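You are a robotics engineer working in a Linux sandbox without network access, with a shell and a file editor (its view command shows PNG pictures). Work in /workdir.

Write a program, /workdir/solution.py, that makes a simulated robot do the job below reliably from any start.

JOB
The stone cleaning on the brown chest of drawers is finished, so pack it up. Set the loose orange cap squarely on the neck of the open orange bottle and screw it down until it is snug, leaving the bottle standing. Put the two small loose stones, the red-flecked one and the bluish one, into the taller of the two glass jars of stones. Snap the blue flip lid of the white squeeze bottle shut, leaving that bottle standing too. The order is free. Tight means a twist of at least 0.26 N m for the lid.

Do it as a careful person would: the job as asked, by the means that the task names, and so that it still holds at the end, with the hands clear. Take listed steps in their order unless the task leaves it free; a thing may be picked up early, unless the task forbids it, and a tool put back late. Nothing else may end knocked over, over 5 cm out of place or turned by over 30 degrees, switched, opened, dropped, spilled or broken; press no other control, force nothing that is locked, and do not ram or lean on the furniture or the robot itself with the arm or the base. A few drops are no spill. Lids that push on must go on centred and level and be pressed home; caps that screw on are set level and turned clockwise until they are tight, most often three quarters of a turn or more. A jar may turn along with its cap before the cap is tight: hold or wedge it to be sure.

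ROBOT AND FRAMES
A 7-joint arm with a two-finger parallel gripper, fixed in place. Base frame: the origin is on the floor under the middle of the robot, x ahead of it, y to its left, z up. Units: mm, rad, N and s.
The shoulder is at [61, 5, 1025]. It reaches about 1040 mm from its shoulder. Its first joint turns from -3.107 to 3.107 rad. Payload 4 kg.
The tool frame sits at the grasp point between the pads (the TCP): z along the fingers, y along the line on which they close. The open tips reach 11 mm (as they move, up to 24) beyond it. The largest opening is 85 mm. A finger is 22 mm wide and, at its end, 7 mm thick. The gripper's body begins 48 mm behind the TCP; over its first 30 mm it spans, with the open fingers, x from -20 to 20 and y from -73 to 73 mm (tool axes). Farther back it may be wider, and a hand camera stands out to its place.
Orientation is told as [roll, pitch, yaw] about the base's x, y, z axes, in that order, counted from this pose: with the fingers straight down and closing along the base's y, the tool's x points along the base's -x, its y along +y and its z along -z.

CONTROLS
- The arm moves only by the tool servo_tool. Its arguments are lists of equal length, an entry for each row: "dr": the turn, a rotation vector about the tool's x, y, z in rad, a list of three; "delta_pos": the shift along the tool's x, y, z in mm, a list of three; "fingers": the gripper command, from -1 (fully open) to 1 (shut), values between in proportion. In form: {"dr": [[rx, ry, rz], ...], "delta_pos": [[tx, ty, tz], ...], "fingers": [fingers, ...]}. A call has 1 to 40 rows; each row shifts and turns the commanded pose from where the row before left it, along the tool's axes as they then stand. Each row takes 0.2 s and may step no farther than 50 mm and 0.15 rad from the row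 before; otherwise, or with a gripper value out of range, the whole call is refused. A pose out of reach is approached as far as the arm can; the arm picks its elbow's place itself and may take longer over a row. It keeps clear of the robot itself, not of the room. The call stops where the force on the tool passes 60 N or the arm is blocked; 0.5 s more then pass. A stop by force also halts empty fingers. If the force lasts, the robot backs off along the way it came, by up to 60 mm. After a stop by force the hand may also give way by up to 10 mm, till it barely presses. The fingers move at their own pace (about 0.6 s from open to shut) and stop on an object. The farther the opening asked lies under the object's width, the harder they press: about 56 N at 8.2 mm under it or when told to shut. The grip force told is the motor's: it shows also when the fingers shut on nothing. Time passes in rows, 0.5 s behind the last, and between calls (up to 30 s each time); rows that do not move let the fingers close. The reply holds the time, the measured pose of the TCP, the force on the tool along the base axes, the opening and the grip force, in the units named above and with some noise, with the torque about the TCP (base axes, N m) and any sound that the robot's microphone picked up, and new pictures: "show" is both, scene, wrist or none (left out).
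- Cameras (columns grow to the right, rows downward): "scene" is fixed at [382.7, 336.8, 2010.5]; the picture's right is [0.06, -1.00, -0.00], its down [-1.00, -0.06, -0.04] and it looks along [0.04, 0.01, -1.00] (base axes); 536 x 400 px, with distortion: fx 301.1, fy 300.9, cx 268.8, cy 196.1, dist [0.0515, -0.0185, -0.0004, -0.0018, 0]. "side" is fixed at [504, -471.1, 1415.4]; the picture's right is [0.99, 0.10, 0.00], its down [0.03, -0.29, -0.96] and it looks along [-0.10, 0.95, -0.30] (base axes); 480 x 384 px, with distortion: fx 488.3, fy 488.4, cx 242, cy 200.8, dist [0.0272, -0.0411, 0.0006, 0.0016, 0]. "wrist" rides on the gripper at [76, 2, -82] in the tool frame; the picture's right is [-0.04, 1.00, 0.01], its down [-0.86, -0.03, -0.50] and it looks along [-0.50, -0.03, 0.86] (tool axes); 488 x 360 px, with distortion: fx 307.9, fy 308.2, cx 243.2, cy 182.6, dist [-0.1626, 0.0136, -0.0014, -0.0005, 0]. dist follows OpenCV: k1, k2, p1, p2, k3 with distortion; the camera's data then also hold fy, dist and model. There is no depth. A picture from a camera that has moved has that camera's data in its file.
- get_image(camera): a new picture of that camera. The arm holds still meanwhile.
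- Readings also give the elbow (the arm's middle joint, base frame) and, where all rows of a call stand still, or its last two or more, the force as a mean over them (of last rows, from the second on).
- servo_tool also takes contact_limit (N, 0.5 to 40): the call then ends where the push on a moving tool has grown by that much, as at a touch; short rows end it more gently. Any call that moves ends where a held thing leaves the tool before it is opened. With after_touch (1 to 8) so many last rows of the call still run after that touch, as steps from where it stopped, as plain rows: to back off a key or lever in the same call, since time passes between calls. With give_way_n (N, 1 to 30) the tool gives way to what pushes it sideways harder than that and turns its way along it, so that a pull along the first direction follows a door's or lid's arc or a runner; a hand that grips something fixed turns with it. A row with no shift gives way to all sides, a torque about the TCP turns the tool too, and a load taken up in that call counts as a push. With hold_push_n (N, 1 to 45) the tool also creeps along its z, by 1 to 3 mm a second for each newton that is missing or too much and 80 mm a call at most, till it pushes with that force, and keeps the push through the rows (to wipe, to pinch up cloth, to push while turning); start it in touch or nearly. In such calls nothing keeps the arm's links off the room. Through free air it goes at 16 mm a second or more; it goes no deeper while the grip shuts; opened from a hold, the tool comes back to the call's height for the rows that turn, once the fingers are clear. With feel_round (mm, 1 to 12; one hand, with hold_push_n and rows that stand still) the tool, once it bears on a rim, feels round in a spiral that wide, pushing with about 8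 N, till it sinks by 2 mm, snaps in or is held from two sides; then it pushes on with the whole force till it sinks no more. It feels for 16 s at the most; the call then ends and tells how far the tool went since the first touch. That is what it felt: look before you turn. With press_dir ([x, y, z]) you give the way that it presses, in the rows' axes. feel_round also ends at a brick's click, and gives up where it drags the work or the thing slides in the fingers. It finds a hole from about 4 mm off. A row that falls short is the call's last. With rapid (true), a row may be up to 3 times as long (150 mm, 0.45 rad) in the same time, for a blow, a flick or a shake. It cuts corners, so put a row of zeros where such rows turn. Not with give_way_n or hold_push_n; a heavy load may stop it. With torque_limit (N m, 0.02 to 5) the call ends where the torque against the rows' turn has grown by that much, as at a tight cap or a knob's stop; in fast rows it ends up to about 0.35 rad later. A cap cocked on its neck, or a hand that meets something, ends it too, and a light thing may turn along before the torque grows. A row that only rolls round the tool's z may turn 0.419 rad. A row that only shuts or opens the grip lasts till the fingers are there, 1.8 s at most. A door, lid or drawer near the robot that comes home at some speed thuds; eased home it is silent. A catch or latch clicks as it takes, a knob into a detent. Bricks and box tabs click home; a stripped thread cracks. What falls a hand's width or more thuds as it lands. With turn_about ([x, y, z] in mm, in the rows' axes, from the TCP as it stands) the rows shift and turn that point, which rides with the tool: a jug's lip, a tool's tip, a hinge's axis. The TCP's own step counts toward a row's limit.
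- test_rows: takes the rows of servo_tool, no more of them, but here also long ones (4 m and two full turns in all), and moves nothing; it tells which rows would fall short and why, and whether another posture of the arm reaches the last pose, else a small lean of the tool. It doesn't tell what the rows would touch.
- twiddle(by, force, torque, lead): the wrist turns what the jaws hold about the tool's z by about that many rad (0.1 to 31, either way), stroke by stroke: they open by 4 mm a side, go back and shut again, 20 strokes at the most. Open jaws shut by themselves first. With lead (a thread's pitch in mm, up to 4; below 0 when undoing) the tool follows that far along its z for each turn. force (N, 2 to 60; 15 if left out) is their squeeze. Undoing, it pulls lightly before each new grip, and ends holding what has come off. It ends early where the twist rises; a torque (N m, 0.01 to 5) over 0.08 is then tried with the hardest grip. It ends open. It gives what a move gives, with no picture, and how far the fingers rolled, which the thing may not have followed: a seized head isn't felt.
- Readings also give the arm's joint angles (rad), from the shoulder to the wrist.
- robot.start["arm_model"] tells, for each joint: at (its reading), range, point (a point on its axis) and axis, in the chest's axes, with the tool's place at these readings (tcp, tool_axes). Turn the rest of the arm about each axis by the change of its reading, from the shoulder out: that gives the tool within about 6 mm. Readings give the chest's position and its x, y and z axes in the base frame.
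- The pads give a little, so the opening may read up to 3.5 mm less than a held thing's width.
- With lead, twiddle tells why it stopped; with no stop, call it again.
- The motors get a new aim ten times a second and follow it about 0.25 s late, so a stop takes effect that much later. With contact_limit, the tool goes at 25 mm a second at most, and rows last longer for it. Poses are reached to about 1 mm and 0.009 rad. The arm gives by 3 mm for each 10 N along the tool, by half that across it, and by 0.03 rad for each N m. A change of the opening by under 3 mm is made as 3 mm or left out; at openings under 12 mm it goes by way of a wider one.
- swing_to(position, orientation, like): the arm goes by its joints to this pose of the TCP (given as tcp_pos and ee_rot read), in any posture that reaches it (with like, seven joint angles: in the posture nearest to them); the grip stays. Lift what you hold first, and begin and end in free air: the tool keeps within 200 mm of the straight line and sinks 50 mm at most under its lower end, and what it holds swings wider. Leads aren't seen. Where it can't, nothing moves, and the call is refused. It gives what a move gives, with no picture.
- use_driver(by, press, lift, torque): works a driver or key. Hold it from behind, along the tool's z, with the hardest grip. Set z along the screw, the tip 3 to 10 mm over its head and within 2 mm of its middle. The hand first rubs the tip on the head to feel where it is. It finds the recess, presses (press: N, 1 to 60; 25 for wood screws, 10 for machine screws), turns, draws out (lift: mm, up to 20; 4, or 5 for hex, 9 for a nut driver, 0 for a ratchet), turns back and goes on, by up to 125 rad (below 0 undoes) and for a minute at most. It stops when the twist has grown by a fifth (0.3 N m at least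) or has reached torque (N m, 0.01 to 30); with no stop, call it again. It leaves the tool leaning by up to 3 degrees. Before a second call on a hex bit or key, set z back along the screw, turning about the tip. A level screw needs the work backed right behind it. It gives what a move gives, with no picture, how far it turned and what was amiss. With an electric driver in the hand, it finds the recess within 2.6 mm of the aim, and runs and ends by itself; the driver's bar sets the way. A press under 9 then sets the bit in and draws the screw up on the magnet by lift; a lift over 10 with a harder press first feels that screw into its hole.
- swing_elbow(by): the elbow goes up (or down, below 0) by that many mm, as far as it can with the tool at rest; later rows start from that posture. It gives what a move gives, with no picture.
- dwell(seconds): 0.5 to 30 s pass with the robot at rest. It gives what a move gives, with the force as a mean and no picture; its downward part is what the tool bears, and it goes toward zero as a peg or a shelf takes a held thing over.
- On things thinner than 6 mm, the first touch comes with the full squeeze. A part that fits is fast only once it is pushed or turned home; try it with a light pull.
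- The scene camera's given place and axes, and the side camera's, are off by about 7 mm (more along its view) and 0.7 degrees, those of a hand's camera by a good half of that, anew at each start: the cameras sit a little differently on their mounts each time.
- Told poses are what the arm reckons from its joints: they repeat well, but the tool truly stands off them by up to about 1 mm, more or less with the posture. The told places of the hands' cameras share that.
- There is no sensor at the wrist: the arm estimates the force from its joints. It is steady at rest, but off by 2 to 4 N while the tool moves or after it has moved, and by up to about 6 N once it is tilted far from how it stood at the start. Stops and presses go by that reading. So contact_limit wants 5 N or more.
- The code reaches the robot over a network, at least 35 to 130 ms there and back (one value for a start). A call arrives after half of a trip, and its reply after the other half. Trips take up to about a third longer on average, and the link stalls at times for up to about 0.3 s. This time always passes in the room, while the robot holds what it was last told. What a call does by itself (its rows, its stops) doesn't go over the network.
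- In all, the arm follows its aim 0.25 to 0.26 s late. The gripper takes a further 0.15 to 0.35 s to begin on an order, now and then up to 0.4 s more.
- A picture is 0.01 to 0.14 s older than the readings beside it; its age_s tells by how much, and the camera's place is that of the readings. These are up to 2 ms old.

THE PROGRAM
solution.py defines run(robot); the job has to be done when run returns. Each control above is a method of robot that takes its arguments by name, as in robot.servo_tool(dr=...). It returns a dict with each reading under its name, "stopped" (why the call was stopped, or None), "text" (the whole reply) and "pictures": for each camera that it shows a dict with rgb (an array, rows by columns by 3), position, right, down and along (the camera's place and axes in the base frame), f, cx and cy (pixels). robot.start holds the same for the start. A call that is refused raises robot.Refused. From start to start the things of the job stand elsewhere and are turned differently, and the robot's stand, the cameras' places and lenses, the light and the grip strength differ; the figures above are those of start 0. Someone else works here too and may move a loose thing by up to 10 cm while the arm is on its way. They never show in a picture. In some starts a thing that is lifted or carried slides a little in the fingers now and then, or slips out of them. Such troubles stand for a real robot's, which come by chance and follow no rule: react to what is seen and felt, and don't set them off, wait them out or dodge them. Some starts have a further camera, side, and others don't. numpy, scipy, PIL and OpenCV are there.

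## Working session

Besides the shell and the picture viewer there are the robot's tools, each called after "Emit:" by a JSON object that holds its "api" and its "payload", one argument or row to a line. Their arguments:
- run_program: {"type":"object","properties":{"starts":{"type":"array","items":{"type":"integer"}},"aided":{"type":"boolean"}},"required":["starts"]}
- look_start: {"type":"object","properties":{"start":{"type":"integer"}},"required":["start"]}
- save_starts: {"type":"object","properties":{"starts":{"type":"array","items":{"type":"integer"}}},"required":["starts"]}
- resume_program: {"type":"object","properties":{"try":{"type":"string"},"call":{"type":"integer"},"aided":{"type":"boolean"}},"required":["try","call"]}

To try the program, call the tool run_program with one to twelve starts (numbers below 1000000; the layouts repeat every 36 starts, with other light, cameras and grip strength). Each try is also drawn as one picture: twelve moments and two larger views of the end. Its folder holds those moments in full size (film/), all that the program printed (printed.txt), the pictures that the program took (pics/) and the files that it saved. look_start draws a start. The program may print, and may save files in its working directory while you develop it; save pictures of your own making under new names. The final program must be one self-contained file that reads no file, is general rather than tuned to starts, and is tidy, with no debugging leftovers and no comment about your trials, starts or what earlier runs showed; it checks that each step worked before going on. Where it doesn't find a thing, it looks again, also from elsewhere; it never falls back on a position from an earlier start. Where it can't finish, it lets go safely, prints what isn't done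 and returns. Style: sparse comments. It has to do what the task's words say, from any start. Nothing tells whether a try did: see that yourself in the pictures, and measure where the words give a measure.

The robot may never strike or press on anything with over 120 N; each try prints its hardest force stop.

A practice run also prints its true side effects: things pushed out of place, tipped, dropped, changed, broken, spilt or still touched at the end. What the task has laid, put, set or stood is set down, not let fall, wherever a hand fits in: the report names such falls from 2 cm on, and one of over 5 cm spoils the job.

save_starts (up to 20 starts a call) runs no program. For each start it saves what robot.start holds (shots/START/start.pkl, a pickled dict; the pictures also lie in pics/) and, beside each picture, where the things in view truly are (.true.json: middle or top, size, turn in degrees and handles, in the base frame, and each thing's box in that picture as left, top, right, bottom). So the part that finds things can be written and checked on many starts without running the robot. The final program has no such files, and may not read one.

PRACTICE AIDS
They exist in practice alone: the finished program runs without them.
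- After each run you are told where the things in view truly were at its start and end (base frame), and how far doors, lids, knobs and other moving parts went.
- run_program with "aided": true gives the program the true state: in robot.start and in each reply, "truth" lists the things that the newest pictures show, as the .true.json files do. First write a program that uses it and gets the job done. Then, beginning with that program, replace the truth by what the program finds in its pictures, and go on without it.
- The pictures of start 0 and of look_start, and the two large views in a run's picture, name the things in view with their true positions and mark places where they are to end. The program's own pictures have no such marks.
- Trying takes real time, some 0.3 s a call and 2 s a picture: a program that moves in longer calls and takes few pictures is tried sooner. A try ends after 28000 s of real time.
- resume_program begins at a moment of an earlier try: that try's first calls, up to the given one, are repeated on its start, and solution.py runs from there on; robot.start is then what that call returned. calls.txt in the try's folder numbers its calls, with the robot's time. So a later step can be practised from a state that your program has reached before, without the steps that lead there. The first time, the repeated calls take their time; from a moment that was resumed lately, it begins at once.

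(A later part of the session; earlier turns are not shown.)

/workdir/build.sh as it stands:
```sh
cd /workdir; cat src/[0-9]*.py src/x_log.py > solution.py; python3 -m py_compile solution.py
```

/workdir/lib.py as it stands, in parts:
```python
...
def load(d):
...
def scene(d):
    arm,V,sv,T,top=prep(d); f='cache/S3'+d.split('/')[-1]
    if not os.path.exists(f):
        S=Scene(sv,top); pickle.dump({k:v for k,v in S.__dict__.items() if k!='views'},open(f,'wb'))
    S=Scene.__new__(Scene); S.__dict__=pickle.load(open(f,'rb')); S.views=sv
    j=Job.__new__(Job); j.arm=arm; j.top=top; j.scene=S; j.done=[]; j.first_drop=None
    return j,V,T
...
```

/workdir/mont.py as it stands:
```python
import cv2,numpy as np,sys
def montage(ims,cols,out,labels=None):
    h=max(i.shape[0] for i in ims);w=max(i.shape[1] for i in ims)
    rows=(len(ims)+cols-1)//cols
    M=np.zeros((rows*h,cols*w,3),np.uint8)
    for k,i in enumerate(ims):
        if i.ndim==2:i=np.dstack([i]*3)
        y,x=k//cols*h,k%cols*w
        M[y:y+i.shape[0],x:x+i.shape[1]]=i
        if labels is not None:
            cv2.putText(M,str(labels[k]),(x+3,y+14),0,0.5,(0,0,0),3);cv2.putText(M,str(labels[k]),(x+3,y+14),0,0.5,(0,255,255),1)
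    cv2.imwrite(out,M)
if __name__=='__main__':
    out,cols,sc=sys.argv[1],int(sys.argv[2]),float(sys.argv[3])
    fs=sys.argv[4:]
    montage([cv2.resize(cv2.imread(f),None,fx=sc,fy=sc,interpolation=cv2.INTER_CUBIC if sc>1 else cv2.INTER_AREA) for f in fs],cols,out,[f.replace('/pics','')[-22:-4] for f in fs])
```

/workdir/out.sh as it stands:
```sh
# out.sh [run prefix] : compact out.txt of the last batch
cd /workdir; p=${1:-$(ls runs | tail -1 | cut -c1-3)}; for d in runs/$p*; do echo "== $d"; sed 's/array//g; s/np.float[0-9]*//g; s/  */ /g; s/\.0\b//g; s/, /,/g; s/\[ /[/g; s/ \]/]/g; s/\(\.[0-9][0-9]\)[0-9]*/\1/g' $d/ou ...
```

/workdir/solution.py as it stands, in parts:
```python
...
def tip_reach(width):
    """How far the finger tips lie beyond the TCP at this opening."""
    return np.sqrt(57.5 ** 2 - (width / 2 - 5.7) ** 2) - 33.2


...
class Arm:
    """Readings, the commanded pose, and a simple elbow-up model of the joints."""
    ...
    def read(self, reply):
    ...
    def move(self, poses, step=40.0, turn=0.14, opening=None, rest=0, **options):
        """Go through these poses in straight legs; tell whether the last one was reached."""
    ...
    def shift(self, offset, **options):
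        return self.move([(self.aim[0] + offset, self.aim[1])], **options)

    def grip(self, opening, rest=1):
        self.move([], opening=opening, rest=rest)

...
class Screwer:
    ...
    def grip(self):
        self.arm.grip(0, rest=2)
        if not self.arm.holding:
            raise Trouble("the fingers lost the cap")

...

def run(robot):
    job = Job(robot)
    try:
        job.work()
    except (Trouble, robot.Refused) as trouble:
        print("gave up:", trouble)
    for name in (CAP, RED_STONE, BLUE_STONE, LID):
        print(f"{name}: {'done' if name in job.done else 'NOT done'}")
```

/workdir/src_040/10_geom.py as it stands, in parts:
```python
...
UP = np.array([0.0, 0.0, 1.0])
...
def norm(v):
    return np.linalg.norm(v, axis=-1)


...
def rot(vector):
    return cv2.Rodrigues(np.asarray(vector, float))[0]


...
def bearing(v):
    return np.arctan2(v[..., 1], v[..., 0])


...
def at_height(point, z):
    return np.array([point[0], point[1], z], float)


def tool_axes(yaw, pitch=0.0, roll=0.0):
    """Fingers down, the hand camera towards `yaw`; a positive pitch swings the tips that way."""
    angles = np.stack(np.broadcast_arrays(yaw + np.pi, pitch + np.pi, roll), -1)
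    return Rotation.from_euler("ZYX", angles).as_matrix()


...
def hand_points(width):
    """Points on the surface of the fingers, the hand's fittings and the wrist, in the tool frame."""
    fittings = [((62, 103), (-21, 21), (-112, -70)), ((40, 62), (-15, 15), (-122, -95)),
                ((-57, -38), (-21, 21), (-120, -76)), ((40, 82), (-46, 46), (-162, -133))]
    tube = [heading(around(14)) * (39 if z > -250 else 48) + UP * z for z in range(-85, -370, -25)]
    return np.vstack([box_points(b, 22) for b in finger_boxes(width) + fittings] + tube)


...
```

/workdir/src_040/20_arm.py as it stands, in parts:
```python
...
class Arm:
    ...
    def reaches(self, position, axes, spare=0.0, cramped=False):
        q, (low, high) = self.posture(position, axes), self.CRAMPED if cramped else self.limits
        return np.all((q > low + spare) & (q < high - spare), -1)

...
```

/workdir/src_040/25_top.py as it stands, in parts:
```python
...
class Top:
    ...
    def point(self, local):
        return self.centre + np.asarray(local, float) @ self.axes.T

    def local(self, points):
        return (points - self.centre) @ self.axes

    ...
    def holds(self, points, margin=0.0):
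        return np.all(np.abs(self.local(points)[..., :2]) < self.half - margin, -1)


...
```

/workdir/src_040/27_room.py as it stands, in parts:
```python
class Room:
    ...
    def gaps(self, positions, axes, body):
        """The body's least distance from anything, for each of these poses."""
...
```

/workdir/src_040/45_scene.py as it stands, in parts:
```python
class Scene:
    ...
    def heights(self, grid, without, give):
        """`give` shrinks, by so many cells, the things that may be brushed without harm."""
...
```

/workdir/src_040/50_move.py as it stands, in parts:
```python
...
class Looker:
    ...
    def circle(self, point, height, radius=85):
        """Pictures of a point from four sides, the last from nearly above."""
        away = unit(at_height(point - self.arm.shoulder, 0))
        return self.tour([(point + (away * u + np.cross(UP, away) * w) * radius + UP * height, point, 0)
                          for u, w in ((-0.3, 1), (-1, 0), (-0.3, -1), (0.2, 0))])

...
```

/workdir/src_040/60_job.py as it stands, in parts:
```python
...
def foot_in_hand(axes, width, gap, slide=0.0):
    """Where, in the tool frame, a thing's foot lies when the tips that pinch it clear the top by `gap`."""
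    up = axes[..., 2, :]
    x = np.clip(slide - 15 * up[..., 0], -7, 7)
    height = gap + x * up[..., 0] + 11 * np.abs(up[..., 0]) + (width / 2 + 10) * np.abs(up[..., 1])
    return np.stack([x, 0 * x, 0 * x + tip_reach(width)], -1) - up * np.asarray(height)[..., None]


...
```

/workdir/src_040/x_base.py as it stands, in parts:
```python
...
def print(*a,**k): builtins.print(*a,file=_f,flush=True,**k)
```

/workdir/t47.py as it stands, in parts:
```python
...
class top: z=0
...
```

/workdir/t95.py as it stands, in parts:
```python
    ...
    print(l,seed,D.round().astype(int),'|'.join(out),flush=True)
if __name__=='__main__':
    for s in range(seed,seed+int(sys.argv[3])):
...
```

Emit:
{"api": "run_program", "payload": {
  "starts": [30,31,32,33,34,35]
}}

```text
start 30: the program ran to its end; ended at 468 s after 261 calls; force stops 0; side effects: none; picture: runs/042_start30/film.png
truly, at the start (base frame, mm): cleaner bottle middle [483.0, 325.0, 897.0], turned 54.0 degrees; jasper stone middle [311.0, 269.0, 787.0], turned 41.0 degrees; tall jar middle [370.0, 473.0, 890.0], turned -72.0 degrees; sodalite stone middle [359.0, 343.0, 787.0], turned 57.0 degrees; cream cleanser flip lid middle [767.0, 398.0, 988.0], turned to 127.2 degrees (shut 0.0, open 150.0); wooden urn middle [131.0, 389.0, 875.0], turned -82.0 degrees; sock rabbit middle [197.0, 497.0, 899.0], turned -10.0 degrees; field stone middle [369.0, 473.0, 929.0], turned 50.0 degrees; field stone middle [374.0, 471.0, 902.0], turned 85.0 degrees; field stone middle [370.0, 475.0, 875.0], turned -2.0 degrees; field stone middle [373.0, 468.0, 848.0], turned -64.0 degrees
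truly, at the end (base frame, mm): cleaner bottle middle [479.0, 326.0, 897.0], turned 46.0 degrees; jasper stone middle [399.0, 496.0, 789.0], turned 152.0 degrees; tall jar middle [370.0, 473.0, 890.0], turned -72.0 degrees; sodalite stone middle [325.0, 464.0, 938.0], turned -68.0 degrees; cream cleanser flip lid middle [733.0, 398.0, 978.0], turned to -0.0 degrees (shut 0.0, open 150.0); cream cleanser middle [733.0, 398.0, 875.0], turned -91.0 degrees; field stone middle [635.0, 446.0, 875.0], turned 163.0 degrees; lid middle [479.0, 326.0, 1008.0], turned 13.0 degrees; field stone middle [635.0, 444.0, 848.0], turned -64.0 degrees; short jar middle [633.0, 444.0, 859.0], turned -85.0 degrees; field stone middle [632.0, 442.0, 821.0], turned 115.0 degrees; field stone middle [632.0, 444.0, 794.0], turned -59.0 degrees; baseball glove middle [907.0, 452.0, 851.0], turned -90.0 degrees; model car middle [734.0, 553.0, 789.0], turned -90.0 degrees; mounted sketch middle [476.0, 604.0, 918.0], turned 3.0 degrees; field stone middle [369.0, 473.0, 929.0], turned 49.0 degrees
truly, parts that move: cream cleanser flip lid turns from 0 (shut) to 150 (open) degrees: 127.2 at the start, -0 to 127.2 on the way, -0 at the end; corner chest top drawer slides from 0 (shut) to 290 (open) mm: 0 at the start, 0 to 0 on the way, 0 at the end
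orange cap: done
red-flecked stone: done
bluish stone: done
flip lid: done

start 31: the program ran to its end; ended at 959 s after 480 calls; force stops 0; side effects: none; picture: runs/042_start31/film.png
truly, at the start (base frame, mm): cleaner bottle middle [317.0, 168.0, 862.0], turned -76.0 degrees; jasper stone middle [329.0, 301.0, 756.0], turned -1.0 degrees; tall jar middle [467.0, 244.0, 856.0], turned -171.0 degrees; sodalite stone middle [635.0, 310.0, 756.0], turned -171.0 degrees; cream cleanser flip lid middle [435.0, -144.0, 968.0], turned to 127.1 degrees (shut 0.0, open 150.0); cream cleanser middle [435.0, -109.0, 850.0], turned -179.0 degrees; field stone middle [499.0, -20.0, 841.0], turned 58.0 degrees; field stone middle [497.0, -19.0, 815.0], turned -169.0 degrees; short jar middle [498.0, -17.0, 826.0], turned 169.0 degrees; baseball glove middle [490.0, -276.0, 818.0], turned -179.0 degrees; field stone middle [496.0, -16.0, 789.0], turned 9.0 degrees; lid middle [371.0, 4.0, 758.0], turned -178.0 degrees; field stone middle [498.0, -16.0, 763.0], turned -165.0 degrees
truly, at the end (base frame, mm): cleaner bottle middle [309.0, 162.0, 862.0], turned -77.0 degrees; jasper stone middle [455.0, 245.0, 916.0], turned -162.0 degrees; tall jar middle [467.0, 244.0, 856.0], turned -171.0 degrees; sodalite stone middle [635.0, 310.0, 756.0], turned -171.0 degrees; cream cleanser flip lid middle [435.0, -108.0, 958.0], turned to -0.0 degrees (shut 0.0, open 150.0); field stone middle [468.0, 245.0, 893.0], turned -49.0 degrees; field stone middle [465.0, 240.0, 867.0], turned -14.0 degrees; field stone middle [469.0, 244.0, 841.0], turned -101.0 degrees; sock rabbit middle [532.0, 402.0, 873.0], turned -92.0 degrees; mounted sketch middle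 [618.0, 126.0, 884.0], turned -95.0 degrees; field stone middle [462.0, 242.0, 815.0], turned -162.0 degrees; lid middle [309.0, 162.0, 969.0], turned -52.0 degrees; field stone middle [466.0, 242.0, 789.0], turned -175.0 degrees; field stone middle [468.0, 243.0, 763.0], turned 52.0 degrees; wooden urn middle [403.0, 457.0, 836.0], turned 161.0 degrees; field stone middle [499.0, -20.0, 841.0], turned 58.0 degrees
truly, parts that move: cream cleanser flip lid turns from 0 (shut) to 150 (open) degrees: 127.1 at the start, -0 to 127.1 on the way, -0 at the end; corner chest top drawer slides from 0 (shut) to 279 (open) mm: 0 at the start, 0 to 0 on the way, 0 at the end; piano key c eight slides from 0 (shut) to 9 (open) mm: -0 at the start, -0 to -0 on the way, -0 at the end
bluish stone: the hand has no room at it
bluish stone: the hand has no room at it
bluish stone: the hand has no room at it
bluish stone: the hand has no room at it
bluish stone: the hand has no room at it
bluish stone: the hand has no room at it
orange cap: done
red-flecked stone: done
bluish stone: NOT done
flip lid: done

start 32: the program ran to its end; ended at 616 s after 301 calls; force stops 0; side effects: none; picture: runs/042_start32/film.png
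truly, at the start (base frame, mm): cleaner bottle middle [443.0, 185.0, 985.0], turned -106.0 degrees; jasper stone middle [427.0, 373.0, 864.0], turned 113.0 degrees; tall jar middle [588.0, 218.0, 978.0], turned -177.0 degrees; sodalite stone middle [720.0, 256.0, 863.0], turned -74.0 degrees; cream cleanser flip lid middle [511.0, -210.0, 1077.0], turned to 110.0 degrees (shut 0.0, open 150.0); field stone middle [581.0, 4.0, 962.0], turned 50.0 degrees; field stone middle [589.0, 220.0, 1022.0], turned -55.0 degrees; field stone middle [580.0, 5.0, 932.0], turned -177.0 degrees; short jar middle [581.0, 7.0, 944.0], turned 162.0 degrees; field stone middle [585.0, 214.0, 992.0], turned -20.0 degrees; field stone middle [579.0, 8.0, 902.0], turned 2.0 degrees; field stone middle [591.0, 218.0, 962.0], turned -107.0 degrees; mounted sketch middle [714.0, 45.0, 1013.0], turned -77.0 degrees; lid middle [454.0, 5.0, 865.0], turned 176.0 degrees; field stone middle [582.0, 217.0, 932.0], turned -169.0 degrees; field stone middle [581.0, 8.0, 871.0], turned -172.0 degrees
truly, at the end (base frame, mm): cleaner bottle middle [443.0, 187.0, 985.0], turned -109.0 degrees; jasper stone middle [544.0, 226.0, 868.0], turned 55.0 degrees; tall jar middle [588.0, 218.0, 978.0], turned -177.0 degrees; sodalite stone middle [617.0, 183.0, 871.0], turned -137.0 degrees; cream cleanser flip lid middle [513.0, -179.0, 1063.0], turned to -0.0 degrees (shut 0.0, open 150.0); cream cleanser middle [513.0, -179.0, 955.0], turned 177.0 degrees; field stone middle [581.0, 4.0, 962.0], turned 50.0 degrees; field stone middle [580.0, 5.0, 932.0], turned -177.0 degrees; short jar middle [581.0, 7.0, 944.0], turned 162.0 degrees; baseball glove middle [564.0, -376.0, 934.0], turned 177.0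 degrees; field stone middle [579.0, 8.0, 902.0], turned 2.0 degrees; mounted sketch middle [715.0, 23.0, 1013.0], turned -76.0 degrees; model car middle [685.0, -189.0, 864.0], turned 177.0 degrees; lid middle [443.0, 187.0, 1110.0], turned -67.0 degrees; field stone middle [581.0, 8.0, 871.0], turned -172.0 degrees; field stone middle [586.0, 227.0, 1022.0], turned -55.0 degrees
truly, parts that move: cream cleanser flip lid turns from 0 (shut) to 150 (open) degrees: 110 at the start, -0 to 110 on the way, -0 at the end; corner chest top drawer slides from 0 (shut) to 323 (open) mm: 0 at the start, 0 to 0 on the way, 0 at the end; piano key c eight slides from 0 (shut) to 11 (open) mm: -0 at the start, -0 to -0 on the way, -0 at the end
bluish stone: the hand did not get down to it
orange cap: done
red-flecked stone: done
bluish stone: done
flip lid: done

start 33: the program ran to its end; ended at 575 s after 291 calls; force stops 0; side effects: none; picture: runs/042_start33/film.png
truly, at the start (base frame, mm): cleaner bottle middle [468.0, 23.0, 1003.0], turned 73.0 degrees; jasper stone middle [565.0, 155.0, 881.0], turned 165.0 degrees; tall jar middle [693.0, -13.0, 996.0], turned 132.0 degrees; sodalite stone middle [716.0, 296.0, 881.0], turned 18.0 degrees; cream cleanser flip lid middle [320.0, -271.0, 1117.0], turned to 106.4 degrees (shut 0.0, open 150.0); lid middle [435.0, -111.0, 883.0], turned 137.0 degrees; cream cleanser middle [343.0, -249.0, 983.0], turned 134.0 degrees; field stone middle [478.0, -249.0, 980.0], turned 40.0 degrees; field stone middle [478.0, -247.0, 950.0], turned 173.0 degrees; short jar middle [478.0, -246.0, 961.0], turned 152.0 degrees; field stone middle [477.0, -244.0, 919.0], turned -8.0 degrees; field stone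 middle [695.0, -12.0, 1040.0], turned -106.0 degrees; field stone middle [479.0, -245.0, 889.0], turned 178.0 degrees; field stone middle [688.0, -13.0, 1010.0], turned -70.0 degrees; field stone middle [695.0, -15.0, 980.0], turned -157.0 degrees; field stone middle [688.0, -9.0, 950.0], turned 141.0 degrees
truly, at the end (base frame, mm): cleaner bottle middle [463.0, 25.0, 1003.0], turned 83.0 degrees; jasper stone middle [657.0, 15.0, 887.0], turned 32.0 degrees; tall jar middle [692.0, -13.0, 996.0], turned 132.0 degrees; sodalite stone middle [657.0, -39.0, 886.0], turned -55.0 degrees; cream cleanser flip lid middle [343.0, -249.0, 1101.0], turned to -0.0 degrees (shut 0.0, open 150.0); cream cleanser middle [343.0, -249.0, 983.0], turned 134.0 degrees; field stone middle [478.0, -249.0, 980.0], turned 40.0 degrees; lid middle [463.0, 25.0, 1128.0], turned -91.0 degrees; field stone middle [478.0, -247.0, 950.0], turned 173.0 degrees; short jar middle [478.0, -246.0, 961.0], turned 152.0 degrees; field stone middle [477.0, -244.0, 919.0], turned -8.0 degrees; baseball glove middle [245.0, -427.0, 953.0], turned 134.0 degrees; field stone middle [479.0, -245.0, 889.0], turned 178.0 degrees; model car middle [461.0, -374.0, 882.0], turned 134.0 degrees; mounted sketch middle [686.0, -220.0, 1043.0], turned -142.0 degrees
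truly, parts that move: cream cleanser flip lid turns from 0 (shut) to 150 (open) degrees: 106.4 at the start, -0 to 106.4 on the way, -0 at the end; corner chest top drawer slides from 0 (shut) to 323 (open) mm: 0 at the start, 0 to 0 on the way, 0 at the end; piano key c eight slides from 0 (shut) to 11 (open) mm: -0 at the start, -0 to -0 on the way, -0 at the end; piano key b seven slides from 0 (shut) to 11 (open) mm: -0 at the start, -0 to -0 on the way, -0 at the end
orange cap: done
red-flecked stone: done
bluish stone: done
flip lid: done

start 34: the program ran to its end; ended at 498 s after 239 calls; force stops 0; side effects: none; picture: runs/042_start34/film.png
truly, at the start (base frame, mm): cleaner bottle middle [346.0, 393.0, 978.0], turned 148.0 degrees; jasper stone middle [222.0, 418.0, 858.0], turned -113.0 degrees; tall jar middle [300.0, 529.0, 971.0], turned -94.0 degrees; sodalite stone middle [220.0, 602.0, 857.0], turned -89.0 degrees; cream cleanser flip lid middle [755.0, 512.0, 1077.0], turned to 122.4 degrees (shut 0.0, open 150.0)
truly, at the end (base frame, mm): cleaner bottle middle [345.0, 394.0, 978.0], turned 147.0 degrees; jasper stone middle [302.0, 483.0, 862.0], turned 5.0 degrees; tall jar middle [300.0, 529.0, 971.0], turned -94.0 degrees; sodalite stone middle [341.0, 512.0, 863.0], turned -158.0 degrees; cream cleanser flip lid middle [719.0, 510.0, 1065.0], turned to -0.0 degrees (shut 0.0, open 150.0); cream cleanser middle [719.0, 510.0, 953.0], turned -86.0 degrees; field stone middle [548.0, 503.0, 955.0], turned -163.0 degrees; field stone middle [549.0, 501.0, 925.0], turned -30.0 degrees; short jar middle [548.0, 500.0, 937.0], turned -51.0 degrees; field stone middle [548.0, 498.0, 895.0], turned 149.0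 degrees; field stone middle [546.0, 499.0, 865.0], turned -25.0 degrees; lid middle [345.0, 394.0, 1101.0], turned 28.0 degrees; baseball glove middle [905.0, 585.0, 930.0], turned -86.0 degrees; model car middle [707.0, 679.0, 859.0], turned -86.0 degrees; mounted sketch middle [391.0, 668.0, 1004.0], turned -6.0 degrees; field stone middle [291.0, 541.0, 1014.0], turned 27.0 degrees
truly, parts that move: cream cleanser flip lid turns from 0 (shut) to 150 (open) degrees: 122.4 at the start, -0 to 122.4 on the way, -0 at the end; corner chest top drawer slides from 0 (shut) to 319 (open) mm: 0 at the start, 0 to 0 on the way, 0 at the end
orange cap: done
red-flecked stone: done
bluish stone: done
flip lid: done

start 35: the program ran to its end; ended at 475 s after 255 calls; force stops 0; side effects: none; picture: runs/042_start35/film.png
truly, at the start (base frame, mm): cleaner bottle middle [371.0, 10.0, 892.0], turned 148.0 degrees; jasper stone middle [370.0, 242.0, 782.0], turned -129.0 degrees; tall jar middle [546.0, 113.0, 886.0], turned 178.0 degrees; sodalite stone middle [364.0, 329.0, 782.0], turned -14.0 degrees; cream cleanser flip lid middle [428.0, -277.0, 988.0], turned to 105.0 degrees (shut 0.0, open 150.0); cream cleanser middle [431.0, -250.0, 870.0], turned 174.0 degrees; field stone middle [504.0, -99.0, 871.0], turned 7.0 degrees; field stone middle [504.0, -97.0, 844.0], turned 140.0 degrees; short jar middle [505.0, -97.0, 855.0], turned 119.0 degrees; lid middle [338.0, -165.0, 784.0], turned 170.0 degrees; field stone middle [505.0, -95.0, 817.0], turned -41.0 degrees
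truly, at the end (base frame, mm): cleaner bottle middle [366.0, 11.0, 892.0], turned 147.0 degrees; jasper stone middle [516.0, 85.0, 848.0], turned 130.0 degrees; tall jar middle [546.0, 113.0, 886.0], turned 178.0 degrees; sodalite stone middle [588.0, 118.0, 789.0], turned -95.0 degrees; cream cleanser flip lid middle [431.0, -249.0, 973.0], turned to -0.0 degrees (shut 0.0, open 150.0); cream cleanser middle [431.0, -250.0, 870.0], turned 174.0 degrees; field stone middle [504.0, -99.0, 871.0], turned 7.0 degrees; lid middle [366.0, 11.0, 1005.0], turned -66.0 degrees; field stone middle [504.0, -97.0, 844.0], turned 140.0 degrees; short jar middle [505.0, -97.0, 855.0], turned 119.0 degrees; field stone middle [505.0, -95.0, 817.0], turned -41.0 degrees; baseball glove middle [467.0, -430.0, 847.0], turned 174.0 degrees; field stone middle [506.0, -96.0, 789.0], turned 145.0 degrees; model car middle [585.0, -269.0, 786.0], turned 174.0 degrees; mounted sketch middle [651.0, -30.0, 920.0], turned -102.0 degrees; field stone middle [549.0, 116.0, 925.0], turned -59.0 degrees
truly, parts that move: cream cleanser flip lid turns from 0 (shut) to 150 (open) degrees: 105 at the start, -0 to 105 on the way, -0 at the end; piano key c eight slides from 0 (shut) to 10 (open) mm: -0 at the start, -0 to -0 on the way, -0 at the end; piano key a sharp seven slides from 0 (shut) to 10 (open) mm: -0 at the start, -0 to -0 on the way, -0 at the end; corner chest top drawer slides from 0 (shut) to 291 (open) mm: 0 at the start, 0 to 0 on the way, 0 at the end; piano key b seven slides from 0 (shut) to 10 (open) mm: -0 at the start, -0 to -0 on the way, -0 at the end
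orange cap: done
red-flecked stone: done
bluish stone: done
flip lid: done
```

```bash
cd /workdir; cp solution.py solution_042.py; sh build.sh
```

```text
(no output)
```

Emit:
{"api": "run_program", "payload": {
  "starts": [31,32],
  "aided": true
}}

```text
start 31: the program ran to its end; ended at 938 s after 467 calls; force stops 0; side effects: none; picture: runs/043_start31/film.png
truly, at the start (base frame, mm): cleaner bottle middle [317.0, 168.0, 862.0], turned -76.0 degrees; jasper stone middle [329.0, 301.0, 756.0], turned -1.0 degrees; tall jar middle [467.0, 244.0, 856.0], turned -171.0 degrees; sodalite stone middle [635.0, 310.0, 756.0], turned -171.0 degrees; cream cleanser flip lid middle [435.0, -144.0, 968.0], turned to 127.1 degrees (shut 0.0, open 150.0); cream cleanser middle [435.0, -109.0, 850.0], turned -179.0 degrees; field stone middle [499.0, -20.0, 841.0], turned 58.0 degrees; field stone middle [497.0, -19.0, 815.0], turned -169.0 degrees; short jar middle [498.0, -17.0, 826.0], turned 169.0 degrees; baseball glove middle [490.0, -276.0, 818.0], turned -179.0 degrees; field stone middle [496.0, -16.0, 789.0], turned 9.0 degrees; lid middle [371.0, 4.0, 758.0], turned -178.0 degrees; field stone middle [498.0, -16.0, 763.0], turned -165.0 degrees
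truly, at the end (base frame, mm): cleaner bottle middle [308.0, 165.0, 862.0], turned -76.0 degrees; jasper stone middle [456.0, 244.0, 916.0], turned -164.0 degrees; tall jar middle [467.0, 244.0, 856.0], turned -171.0 degrees; sodalite stone middle [635.0, 310.0, 756.0], turned -171.0 degrees; cream cleanser flip lid middle [435.0, -108.0, 958.0], turned to -0.0 degrees (shut 0.0, open 150.0); field stone middle [468.0, 245.0, 893.0], turned -49.0 degrees; field stone middle [465.0, 240.0, 867.0], turned -14.0 degrees; field stone middle [469.0, 244.0, 841.0], turned -101.0 degrees; sock rabbit middle [532.0, 402.0, 873.0], turned -92.0 degrees; field stone middle [462.0, 242.0, 815.0], turned -162.0 degrees; mounted sketch middle [618.0, 126.0, 884.0], turned -95.0 degrees; field stone middle [466.0, 242.0, 789.0], turned -175.0 degrees; field stone middle [468.0, 243.0, 763.0], turned 52.0 degrees; lid middle [308.0, 165.0, 969.0], turned -49.0 degrees; wooden urn middle [403.0, 457.0, 836.0], turned 161.0 degrees; field stone middle [499.0, -20.0, 841.0], turned 58.0 degrees
truly, parts that move: cream cleanser flip lid turns from 0 (shut) to 150 (open) degrees: 127.1 at the start, -0 to 127.1 on the way, -0 at the end; corner chest top drawer slides from 0 (shut) to 279 (open) mm: 0 at the start, 0 to 0 on the way, 0 at the end; piano key c eight slides from 0 (shut) to 9 (open) mm: -0 at the start, -0 to -0 on the way, -0 at the end
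bluish stone: the hand has no room at it
bluish stone: the hand has no room at it
bluish stone: the hand has no room at it
bluish stone: the hand has no room at it
bluish stone: the hand has no room at it
bluish stone: the hand has no room at it
bluish stone: NOT done

start 32: the program ran to its end; ended at 470 s after 247 calls; force stops 0; side effects: none; picture: runs/043_start32/film.png
truly, at the start (base frame, mm): cleaner bottle middle [443.0, 185.0, 985.0], turned -106.0 degrees; jasper stone middle [427.0, 373.0, 864.0], turned 113.0 degrees; tall jar middle [588.0, 218.0, 978.0], turned -177.0 degrees; sodalite stone middle [720.0, 256.0, 863.0], turned -74.0 degrees; cream cleanser flip lid middle [511.0, -210.0, 1077.0], turned to 110.0 degrees (shut 0.0, open 150.0); field stone middle [581.0, 4.0, 962.0], turned 50.0 degrees; field stone middle [589.0, 220.0, 1022.0], turned -55.0 degrees; field stone middle [580.0, 5.0, 932.0], turned -177.0 degrees; short jar middle [581.0, 7.0, 944.0], turned 162.0 degrees; field stone middle [585.0, 214.0, 992.0], turned -20.0 degrees; field stone middle [579.0, 8.0, 902.0], turned 2.0 degrees; field stone middle [591.0, 218.0, 962.0], turned -107.0 degrees; mounted sketch middle [714.0, 45.0, 1013.0], turned -77.0 degrees; lid middle [454.0, 5.0, 865.0], turned 176.0 degrees; field stone middle [582.0, 217.0, 932.0], turned -169.0 degrees; field stone middle [581.0, 8.0, 871.0], turned -172.0 degrees
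truly, at the end (base frame, mm): cleaner bottle middle [444.0, 183.0, 985.0], turned -110.0 degrees; jasper stone middle [547.0, 229.0, 868.0], turned 60.0 degrees; tall jar middle [588.0, 218.0, 978.0], turned -177.0 degrees; sodalite stone middle [578.0, 174.0, 871.0], turned 150.0 degrees; cream cleanser flip lid middle [513.0, -179.0, 1063.0], turned to -0.0 degrees (shut 0.0, open 150.0); cream cleanser middle [513.0, -179.0, 955.0], turned 177.0 degrees; field stone middle [581.0, 4.0, 962.0], turned 50.0 degrees; field stone middle [580.0, 5.0, 932.0], turned -177.0 degrees; short jar middle [581.0, 7.0, 944.0], turned 162.0 degrees; baseball glove middle [564.0, -376.0, 934.0], turned 177.0 degrees; field stone middle [579.0, 8.0, 902.0], turned 2.0 degrees; mounted sketch middle [714.0, 45.0, 1013.0], turned -77.0 degrees; lid middle [444.0, 183.0, 1110.0], turned -127.0 degrees; model car middle [685.0, -189.0, 864.0], turned 177.0 degrees; field stone middle [581.0, 8.0, 871.0], turned -172.0 degrees; field stone middle [590.0, 218.0, 1022.0], turned -56.0 degrees
truly, parts that move: cream cleanser flip lid turns from 0 (shut) to 150 (open) degrees: 110 at the start, -0 to 110 on the way, -0 at the end; corner chest top drawer slides from 0 (shut) to 323 (open) mm: 0 at the start, 0 to 0 on the way, 0 at the end; piano key c eight slides from 0 (shut) to 11 (open) mm: -0 at the start, -0 to -0 on the way, -0 at the end
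```

View /workdir/runs/042_start31/film.png

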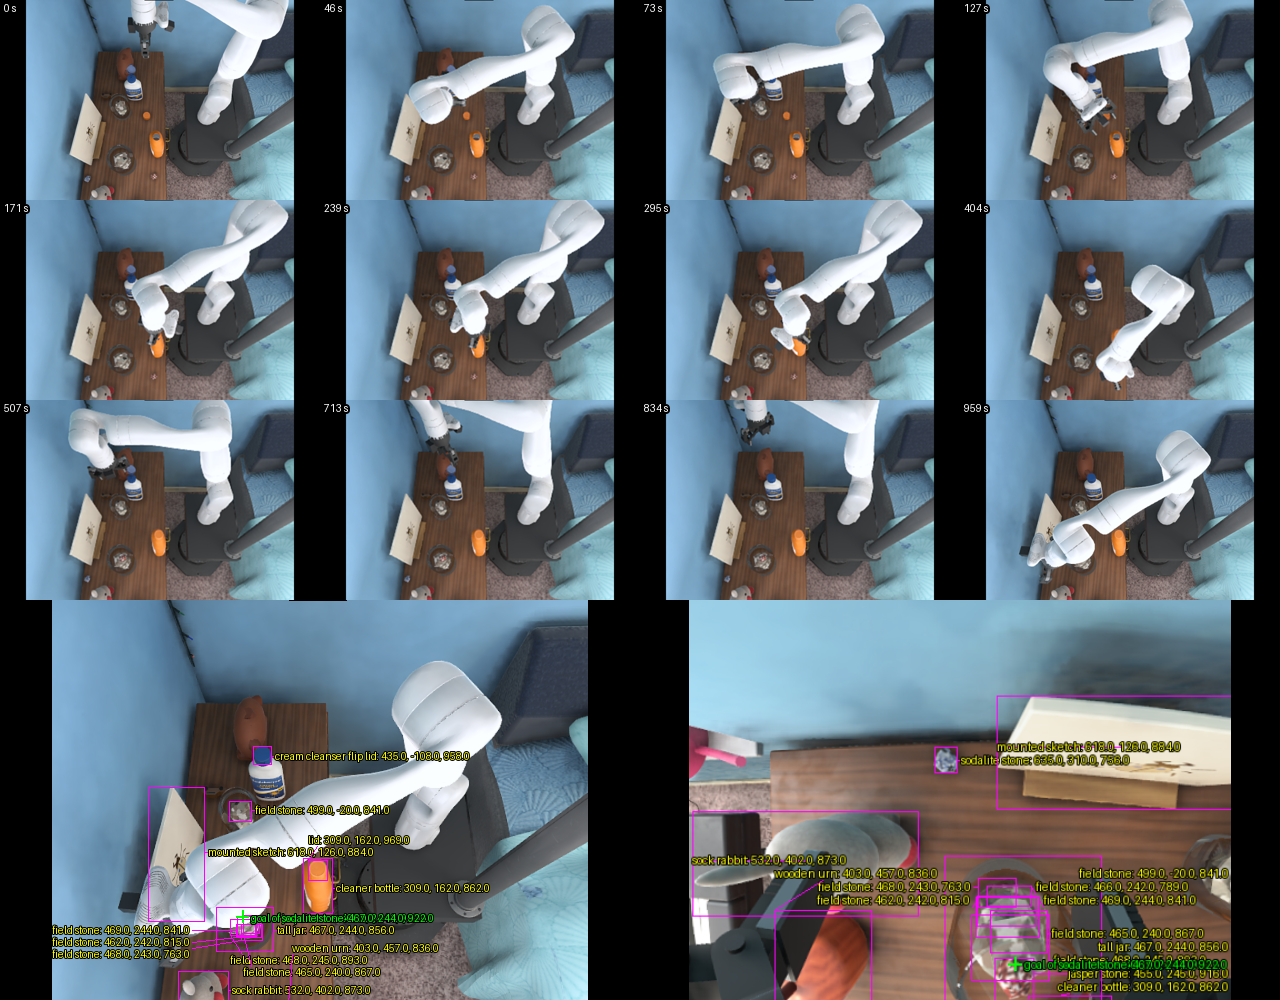

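```bash
cd /workdir && cp solution_042.py solution.py; cat grab.py replay.py | head -70; sh out.sh 043_start31 | grep -A12 'err bluish' | head -24; sh out.sh 043_start32 | grep -A9 'err bluish' | head -14; grep -il wall t*.py | head -20
```

```text
"""grab.py run method nth name: replay until the nth call of a Job method; pickle job and args."""
from replay import *
lib.print=lambda *a:None
d,meth,nth,out=sys.argv[1:5]; n=[0]; orig=getattr(lib.Job,meth); A=[]
def f(s,*a):
    n[0]+=1
    if n[0]==int(nth): A.extend(x for x in a if not callable(x)); raise End
    return orig(s,*a)
setattr(lib.Job,meth,f)
j=replay('runs/'+d); T={}
for l in j.robot.L[:j.robot.i+1]:
    for t in l[3].get('truth') or []: T[t['name']]=t
print('at',j.robot.i,n)
j.robot=j.arm.robot=None; j.calibration.sift=None
pickle.dump((j,A,T),open('cache/'+out+'.pkl','wb'))
"""replay.py: Replay(d) is a fake robot that returns the logged replies in order."""
from lib import *
import lib,re
class End(BaseException): pass
class Replay:
    class Refused(Exception): pass
    def __init__(s,d,stop=10**6):
        s.L=[l for l in pickle.load(open(d+'/log.pkl','rb'))[:stop] if l[0]!='get_image']; s.start=s.L[0][3]; s.i=0
    def __getattr__(s,n):
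        def f(**k):
            if s.i+1>=len(s.L): raise End
            if s.L[s.i+1][0]!=n:
                if n=='swing_to': raise s.Refused
                print('MISMATCH',s.i,n); raise End
            s.i+=1; return s.L[s.i][3]
        return f
lib.TAG=['']; lib.LAGS=[]
for n in set(re.findall(r'dev_\w+',open('/workdir/src/60_job.py').read())): setattr(lib,n,lambda *a:None)
def replay(d,stop=10**6):
    j=Job(Replay(d,stop))
    try: j.work()
    except End: pass
    return j
@ err bluish s [-0.82 0.07]
# plan 47 None -inf
# plan 38 None -inf
# plan 38 None -inf
# plan 38 None -inf
# plan 38 None -inf
bluish stone: the hand has no room at it
# [0.33,0.24,0.15,0.11,0.05,0.01]
# [0.2,0.04,0.04]
# [0.68,0.26]
# urn [0.46,0.62,0.2]
# [0.15,0.12]
# [0.87,0.08]
--
@ err bluish s [-0.23 0.03]
# plan 47 None -inf
# plan 38 None -inf
# plan 38 None -inf
# plan 38 None -inf
# plan 38 None -inf
bluish stone: the hand has no room at it
# [0.36,0.27,0.13,0.13,0.11,0.05]
# [0.24,0.07,0.01]
# [0.8,0.11]
@ err bluish s [0.76 -1.88]
# plan 51 -0.08 4.14
# plan 42 0 6.71
# give 0
# offset [0. 0. 0.]
@ err bluish s [0.76 -1.88]
# touch -6.72 False
# width 30.7
# drop -0.99 39.76
# jar 0.26
# rim -1.81 30.4
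@ JAR k1.12 [30. -33. -166.] to [[-33.,-27.,-169.],[30.,-33.,-166.]] stack [1,2,0,2,-4,0,1,4,0,-3,-4,0,1,-2,0,1,0,0]
# lid [513.1 -178.92 1059.41 19.34 -1.63 1.92] 0.95
# flap -0.99 14
t30.py
```

```bash
cd /workdir && cat lib.py | head -30; cat t30.py | head -20; (python3 grab.py 043_start31 pick 3 p31 & python3 grab.py 043_start32 pick 3 p32; wait)
```

```text
import pickle,glob,sys,time,os
for f in sorted(glob.glob('/workdir/src/[0-9]*.py')): exec(compile(open(f).read(),f,'exec'))
from mont import montage
np.set_printoptions(precision=1,suppress=True,linewidth=200)
def load(d):
    L=pickle.load(open(d+'/log.pkl','rb'))
    class R: start=L[0][3]
    arm=Arm(R); V=[]; T={}; S=[]
    for n,tag,k,o in L:
        if 'tcp_pos' in o: arm.read(o)
        for t in o.get('truth') or []: T[t['name']]=t
        for c,p in o['pictures'].items():
            v=View(p); v.width=arm.width; v.tag=tag; v.T=dict(T); v.pose=arm.pose
            if c=='wrist': v.mask_fingers(*arm.pose,arm.width); V.append(v)
            if c=='scene': S.append(v)
    return arm,V,S,T
def runs(p): return sorted(glob.glob(f'/workdir/runs/{p}*'),key=lambda d:(d.split('_start')[0],int(d.split('start')[-1])))
def bgr(v): return v.rgb[...,::-1].copy()
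def draw(im,v,P,c=(0,255,0),sc=1,off=(0,0)):
    for p in v.project(np.reshape(P,(-1,3))): cv2.circle(im,tuple(np.round((p-off+.5)*sc-.5).astype(int)),0 if sc<2 else 1,c,-1)
def loadc(d):
    arm,V,S,T=load(d)
    f=d+'/mount.npy'; f='/workdir/cache/'+d.split('/')[-1]+'.npy'; os.makedirs('/workdir/cache',exist_ok=True)
    if not os.path.exists(f):
        c=Calibration()
        for v in V[1:30]: c.add(v)
        c.solve(); np.save(f,c.mount)
    m=np.load(f)
    for v in V: v.correct(m); v.usable[:]=True; v.mask_fingers(*v.pose,v.width)
    return arm,V,S,T
from lib import *
ims=[]
for s in ('010_start4','011_start9','010_start15','010_start13','011_start6','011_start12'):
    j,V,T=scene('/workdir/runs/'+s); p=np.array(T['sodalite stone']['centre']); top=j.top
    v=max([v for v in V if v.sees(p) and v.tag in('survey','first')],key=lambda v:steepness(v,p))
    c=v.project(p).astype(int); im=cv2.copyMakeBorder(bgr(v),150,150,150,150,0)[c[1]:c[1]+300,c[0]:c[0]+300]; ims.append(cv2.resize(im,None,fx=1.3,fy=1.3))
    print(s[4:],'z',int(top.z),'wall',(top.half[1]-top.local(p)[1]).round(),'rob',(top.local(j.arm.shoulder)-top.local(p))[:2].round(),*['%s %s %s y%d'%(n[:6],(top.local(np.array(t['centre']))-top.local(p))[:2].round(),t['size'],t['yaw']-np.degrees(bearing(top.along))) for n,t in T.items() if 'size' in t and 'stone' not in n and norm((t['centre']-p)[:2])<230])
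montage(ims,3,'v/a.png')
at 260 [3]
at 199 [3]
```

```bash
cd /workdir && cat > t103.py <<'EOF'
from lib import *
import lib; sys.modules['__main__'].__dict__.update({k:v for k,v in lib.__dict__.items() if isinstance(v,type)})
ims=[]
for f in sys.argv[1:]:
    j,A,T=pickle.load(open(f'cache/{f}.pkl','rb')); top=j.top; p=A[1]
    print(f,'z',int(top.z),top.half,'wall',(top.half[1]-top.local(p)[1]).round(),'rob',(top.local(j.arm.shoulder)-top.local(p))[:2].round(),*['\n %s %s %s y%d'%(n[:14],(top.local(np.array(t['centre']))-top.local(p))[:2].round(),t['size'],t['yaw']-np.degrees(bearing(top.along))) for n,t in T.items() if 'size' in t and 'field' not in n and norm((t['centre']-p)[:2])<260])
    l=top.local(p); g=top.point(np.stack(np.meshgrid(l[0]+np.arange(-250,400,4.),l[1]+np.arange(-300,80,4.),[0.],indexing='ij'),-1)[:,:,0])
    h=j.scene.heights(g,A[0],0)
    im=cv2.applyColorMap(np.clip(h*255/360,0,255).astype(np.uint8),cv2.COLORMAP_JET); im[~top.holds(g,-10)]=0
    im=cv2.resize(np.ascontiguousarray(im.swapaxes(0,1)[::-1]),None,fx=4,fy=4,interpolation=0)
    px=lambda q:tuple(int(v) for v in ((top.local(np.array(q,float))-l)[0]+250,80-(top.local(np.array(q,float))-l)[1]))
    cv2.circle(im,px(p),14,(255,255,255),1)
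    for n,t in T.items():
        if 'size' in t and 'stone' not in n:
            R=rot(UP*np.radians(t['yaw'])); cs=[px(t['centre']+R@(np.array(t['size'])*[a,b,0]/2)) for a,b in((1,1),(1,-1),(-1,-1),(-1,1))]
            cv2.polylines(im,[np.array(cs)],True,(255,255,255),1)
    ims.append(im)
montage(ims,2,'v/a.png')
EOF
python3 t103.py p31 p32
```

```text
p31 z 746 [472. 190.] wall 19.0 rob [ 301. -579.] 
 jasper stone [  63. -179.] [32.0, 26.0, 20.0] y-74 
 tall jar [  63. -168.] [108.0, 105.0, 219.0] y-81 
 sodalite stone [0. 1.] [29.0, 28.0, 19.0] y-81 
 mounted sketch [184. -19.] [248.0, 69.0, 274.0] y-5 
 sock rabbit [ -94. -101.] [117.0, 82.0, 253.0] y-2
p32 z 854 [540. 216.] wall 71.0 rob [ 288. -646.] 
 jasper stone [  26. -132.] [37.0, 30.0, 23.0] y-39 
 tall jar [  43. -131.] [125.0, 122.0, 253.0] y-83 
 sodalite stone [-2. -1.] [33.0, 32.0, 22.0] y19 
 mounted sketch [209.   4.] [275.0, 72.0, 323.0] y16 
 sock rabbit [-161.    3.] [141.0, 95.0, 277.0] y8
```

View /workdir/v/a.png

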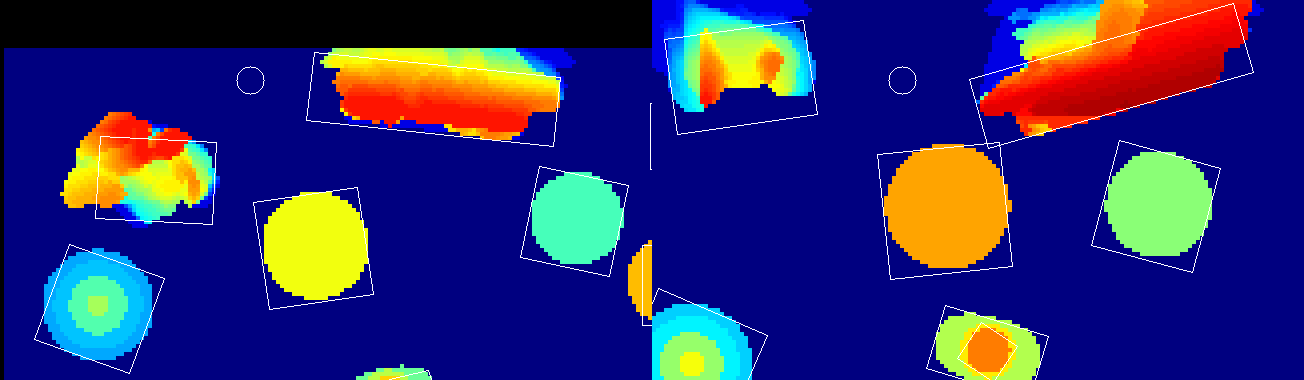

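```bash
cd /workdir && cat > t104.py <<'EOF'
from lib import *
import lib; sys.modules['__main__'].__dict__.update({k:v for k,v in lib.__dict__.items() if isinstance(v,type)})
j,A,T=pickle.load(open(f'cache/{sys.argv[1]}.pkl','rb')); top=j.top; name,p,width,G,C=A; arm=j.arm
print([n for n in T if 'piano' not in n])
for n in T:
    if 'chest' in n or 'sketch' in n: print(T[n])
room=j.scene.room(name); body=hand_points(width+9)
ax=tool_axes(*G[:,:3].T); feet=foot_in_hand(ax,width,G[:,4],G[:,3]); P=at_height(p,top.z)-np.einsum('nij,nj->ni',ax,feet)
g=room.gaps(P,ax,body); r=arm.reaches(P,ax,.02,cramped=True)
np.set_printoptions(precision=2)
for i in np.argsort(-g)[:6]:
    W=P[i]+body@ax[i].T; d=ndimage.map_coordinates(room.distance,((top.local(W)-room.low)/4).T,order=1,mode='nearest'); k=d.argmin()
    print(g[i].round(1),r[i],G[i]-[bearing(top.along),0,0,0,0],body[k],top.local(W[k])-top.local(p))
EOF
python3 t104.py p31; ls shots/0 shots/0/pics; python3 -c "
import json,glob
for f in glob.glob('shots/0/pics/*scene.true.json'):
    d=json.load(open(f)); d=d if isinstance(d,list) else list(d.values())[0]
    print([t['name'] for t in d if 'piano' not in t['name']])
"
```

```text
['cleaner bottle', 'jasper stone', 'tall jar', 'sodalite stone', 'cream cleanser flip lid', 'cream cleanser', 'field stone', 'short jar', 'baseball glove', 'lid', 'mounted sketch', 'model car', 'sock rabbit', 'wooden urn', 'corner chest top drawer']
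{'name': 'mounted sketch', 'centre': [618.0, 126.0, 884.0], 'size': [248.0, 69.0, 274.0], 'yaw': -95.0, 'tilt': 0, 'foot_top_z': [746.0, 1021.0]}
{'name': 'corner chest top drawer', 'centre': [394.0, 68.0, 588.0], 'handles': [[247.0, 66.0, 621.0]], 'moves': 'slides', 'axis': [-1.0, -0.01, 0.0], 'now': 0.0, 'shut_open': [0.0, 279.0]}
-2.0 False [ 1.55 -0.64 -0.15 -4.    1.2 ] [  0.    19.   -35.26] [10.5  32.33 48.68]
-2.0 False [ 1.55 -0.64 -0.15  0.    1.2 ] [  0.    35.   -35.26] [26.31 31.87 50.6 ]
-2.0 False [ 1.55 -0.64 -0.15  4.    1.2 ] [  0.    35.   -35.26] [26.31 31.87 50.6 ]
-2.0 False [ 1.55 -0.64 -0.1  -4.    1.8 ] [  0.    19.   -35.26] [13.53 31.93 47.85]
-2.0 False [ 1.55 -0.64 -0.1   0.    1.8 ] [ 19.5   19.   -35.26] [13.75 45.94 36.2 ]
-2.0 False [ 1.55 -0.64 -0.1   4.    1.8 ] [ 19.5   19.   -35.26] [13.75 45.94 36.2 ]
shots/0:
pics
start.pkl

shots/0/pics:
000_scene.json
000_scene.png
000_scene.true.json
000_side.json
000_side.png
000_side.true.json
000_wrist.json
000_wrist.png
000_wrist.true.jsonTraceback (most recent call last):
  File "<string>", line 5, in <module>
    print([t['name'] for t in d if 'piano' not in t['name']])
                              ^
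TypeError: 'float' object is not iterable
```

```bash
cd /workdir && cat > mkwall.py <<'EOF'
from lib import *
import lib; sys.modules['__main__'].__dict__.update({k:v for k,v in lib.__dict__.items() if isinstance(v,type)})
j,A,T=pickle.load(open(f'cache/{sys.argv[1]}.pkl','rb')); top=j.top
s=''.join(open(f).read() for f in sorted(glob.glob('src/[12]*.py')))
s+=f'''
def run(robot):
    robot.start.setdefault("arm_model", {repr(pickle.load(open(sys.argv[2]+"/log.pkl","rb"))[0][3]["arm_model"])})
    robot.start["pictures"] = robot.get_image(camera="wrist")["pictures"]
    arm=Arm(robot); c=np.array({top.centre.tolist()}); R=np.array({top.axes.tolist()}); half={top.half.tolist()}
    arm.grip(0)
    for x in ({top.local(A[1])[0]}, {top.local(A[1])[0]}+400):
        ax=tool_axes(bearing(R[:,1]),1.0); p=c+R@[x,half[1]-70,400]
        arm.move([(at_height(arm.position,p[2]),arm.axes),(p,ax)])
        arm.shift(R[:,1]*140,step=2,contact_limit=5)
        tip=arm.position+arm.axes@[11,0,tip_reach(0)]
        print("wall",((tip-c)@R)[1]-half[1],bool(arm.stopped),arm.force)
        arm.move([(p,ax)])
'''
open('solution.py','w').write(s)
EOF
python3 mkwall.py p31 runs/043_start31; sed -n '258,266p' runs/043_start31/calls.txt | cut -c1-100; sed -n '200,204p' runs/043_start32/calls.txt | cut -c1-100
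```

```text
258 421.8 s get_image
259 423.4 s servo_tool
260 425.2 s servo_tool
261 426.0 s servo_tool
262 428.5 s servo_tool
263 429.2 s servo_tool
264 438.9 s servo_tool
265 440.3 s servo_tool
266 445.8 s servo_tool
200 350.8 s servo_tool
201 352.9 s servo_tool
202 353.7 s servo_tool
203 360.1 s servo_tool
204 364.3 s servo_tool
```

Emit:
{"api": "resume_program", "payload": {
  "try": "043_start31",
  "call": 20,
  "aided": true
}}

```text
start 31: the program ran to its end; ended at 72 s after 8 calls; force stops 0; side effects: none; picture: runs/044_start31/film.png
truly, at the start (base frame, mm): cleaner bottle middle [317.0, 168.0, 862.0], turned -76.0 degrees; jasper stone middle [329.0, 301.0, 756.0], turned -1.0 degrees; tall jar middle [467.0, 244.0, 856.0], turned -171.0 degrees; sodalite stone middle [635.0, 310.0, 756.0], turned -171.0 degrees; cream cleanser flip lid middle [435.0, -144.0, 968.0], turned to 127.1 degrees (shut 0.0, open 150.0); cream cleanser middle [435.0, -109.0, 850.0], turned -179.0 degrees; field stone middle [499.0, -20.0, 841.0], turned 58.0 degrees; field stone middle [497.0, -19.0, 815.0], turned -169.0 degrees; short jar middle [498.0, -17.0, 826.0], turned 169.0 degrees; baseball glove middle [490.0, -276.0, 818.0], turned -179.0 degrees; field stone middle [496.0, -16.0, 789.0], turned 9.0 degrees; lid middle [371.0, 4.0, 758.0], turned -178.0 degrees; field stone middle [498.0, -16.0, 763.0], turned -165.0 degrees
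truly, at the end (base frame, mm): cleaner bottle middle [317.0, 168.0, 862.0], turned -76.0 degrees; jasper stone middle [329.0, 301.0, 756.0], turned -1.0 degrees; tall jar middle [467.0, 244.0, 856.0], turned -171.0 degrees; sodalite stone middle [635.0, 310.0, 756.0], turned -171.0 degrees; cream cleanser flip lid middle [435.0, -144.0, 968.0], turned to 127.1 degrees (shut 0.0, open 150.0); field stone middle [499.0, -20.0, 841.0], turned 58.0 degrees; cream cleanser middle [435.0, -109.0, 850.0], turned -179.0 degrees; field stone middle [497.0, -19.0, 815.0], turned -169.0 degrees; short jar middle [498.0, -17.0, 826.0], turned 169.0 degrees; mounted sketch middle [618.0, 126.0, 884.0], turned -95.0 degrees; field stone middle [496.0, -16.0, 789.0], turned 9.0 degrees; model car middle [584.0, -105.0, 761.0], turned -179.0 degrees; field stone middle [498.0, -16.0, 763.0], turned -165.0 degrees; baseball glove middle [490.0, -276.0, 818.0], turned -179.0 degrees; field stone middle [468.0, 245.0, 893.0], turned -49.0 degrees
truly, parts that move: cream cleanser flip lid turns from 0 (shut) to 150 (open) degrees: 127.1 at the start, 127.1 to 127.1 on the way, 127.1 at the end
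wall 19.01568914884359 True [-3.6  1.1 -0.8]
wall 17.215789398607058 True [-3.5  2.4 -0.3]
```

```bash
cd /workdir && python3 mkwall.py p32 runs/043_start32; for d in runs/03[3-9]* runs/04[03]*; do [ -f $d/out.txt ] && grep -m1 '^@ z' $d/out.txt | sed 's/.*\[\([0-9]*\)\. \([0-9]*\)\.\].*/\1 \2/' | awk '{printf "%d:%.1f ", $2, $2-$1*0.4025}'; done
```

```text
219:1.2 190:0.8 220:22.0 195:2.6 194:-0.0 195:1.0 219:1.2 195:1.8 197:-0.2 195:1.0 222:2.2 211:1.3 214:3.1 218:-10.6 216:4.7 215:0.5 218:1.1 189:4.7 220:-8.6 195:0.6 190:1.6 194:3.2 196:0.8 190:0.0 188:2.0 216:-0.5 186:0.0 216:-0.5 186:0.0 218:-0.2 220:1.0 195:2.6 214:0.7 220:1.4 192:-0.4 186:0.0 190:0.0 216:-1.4 
```

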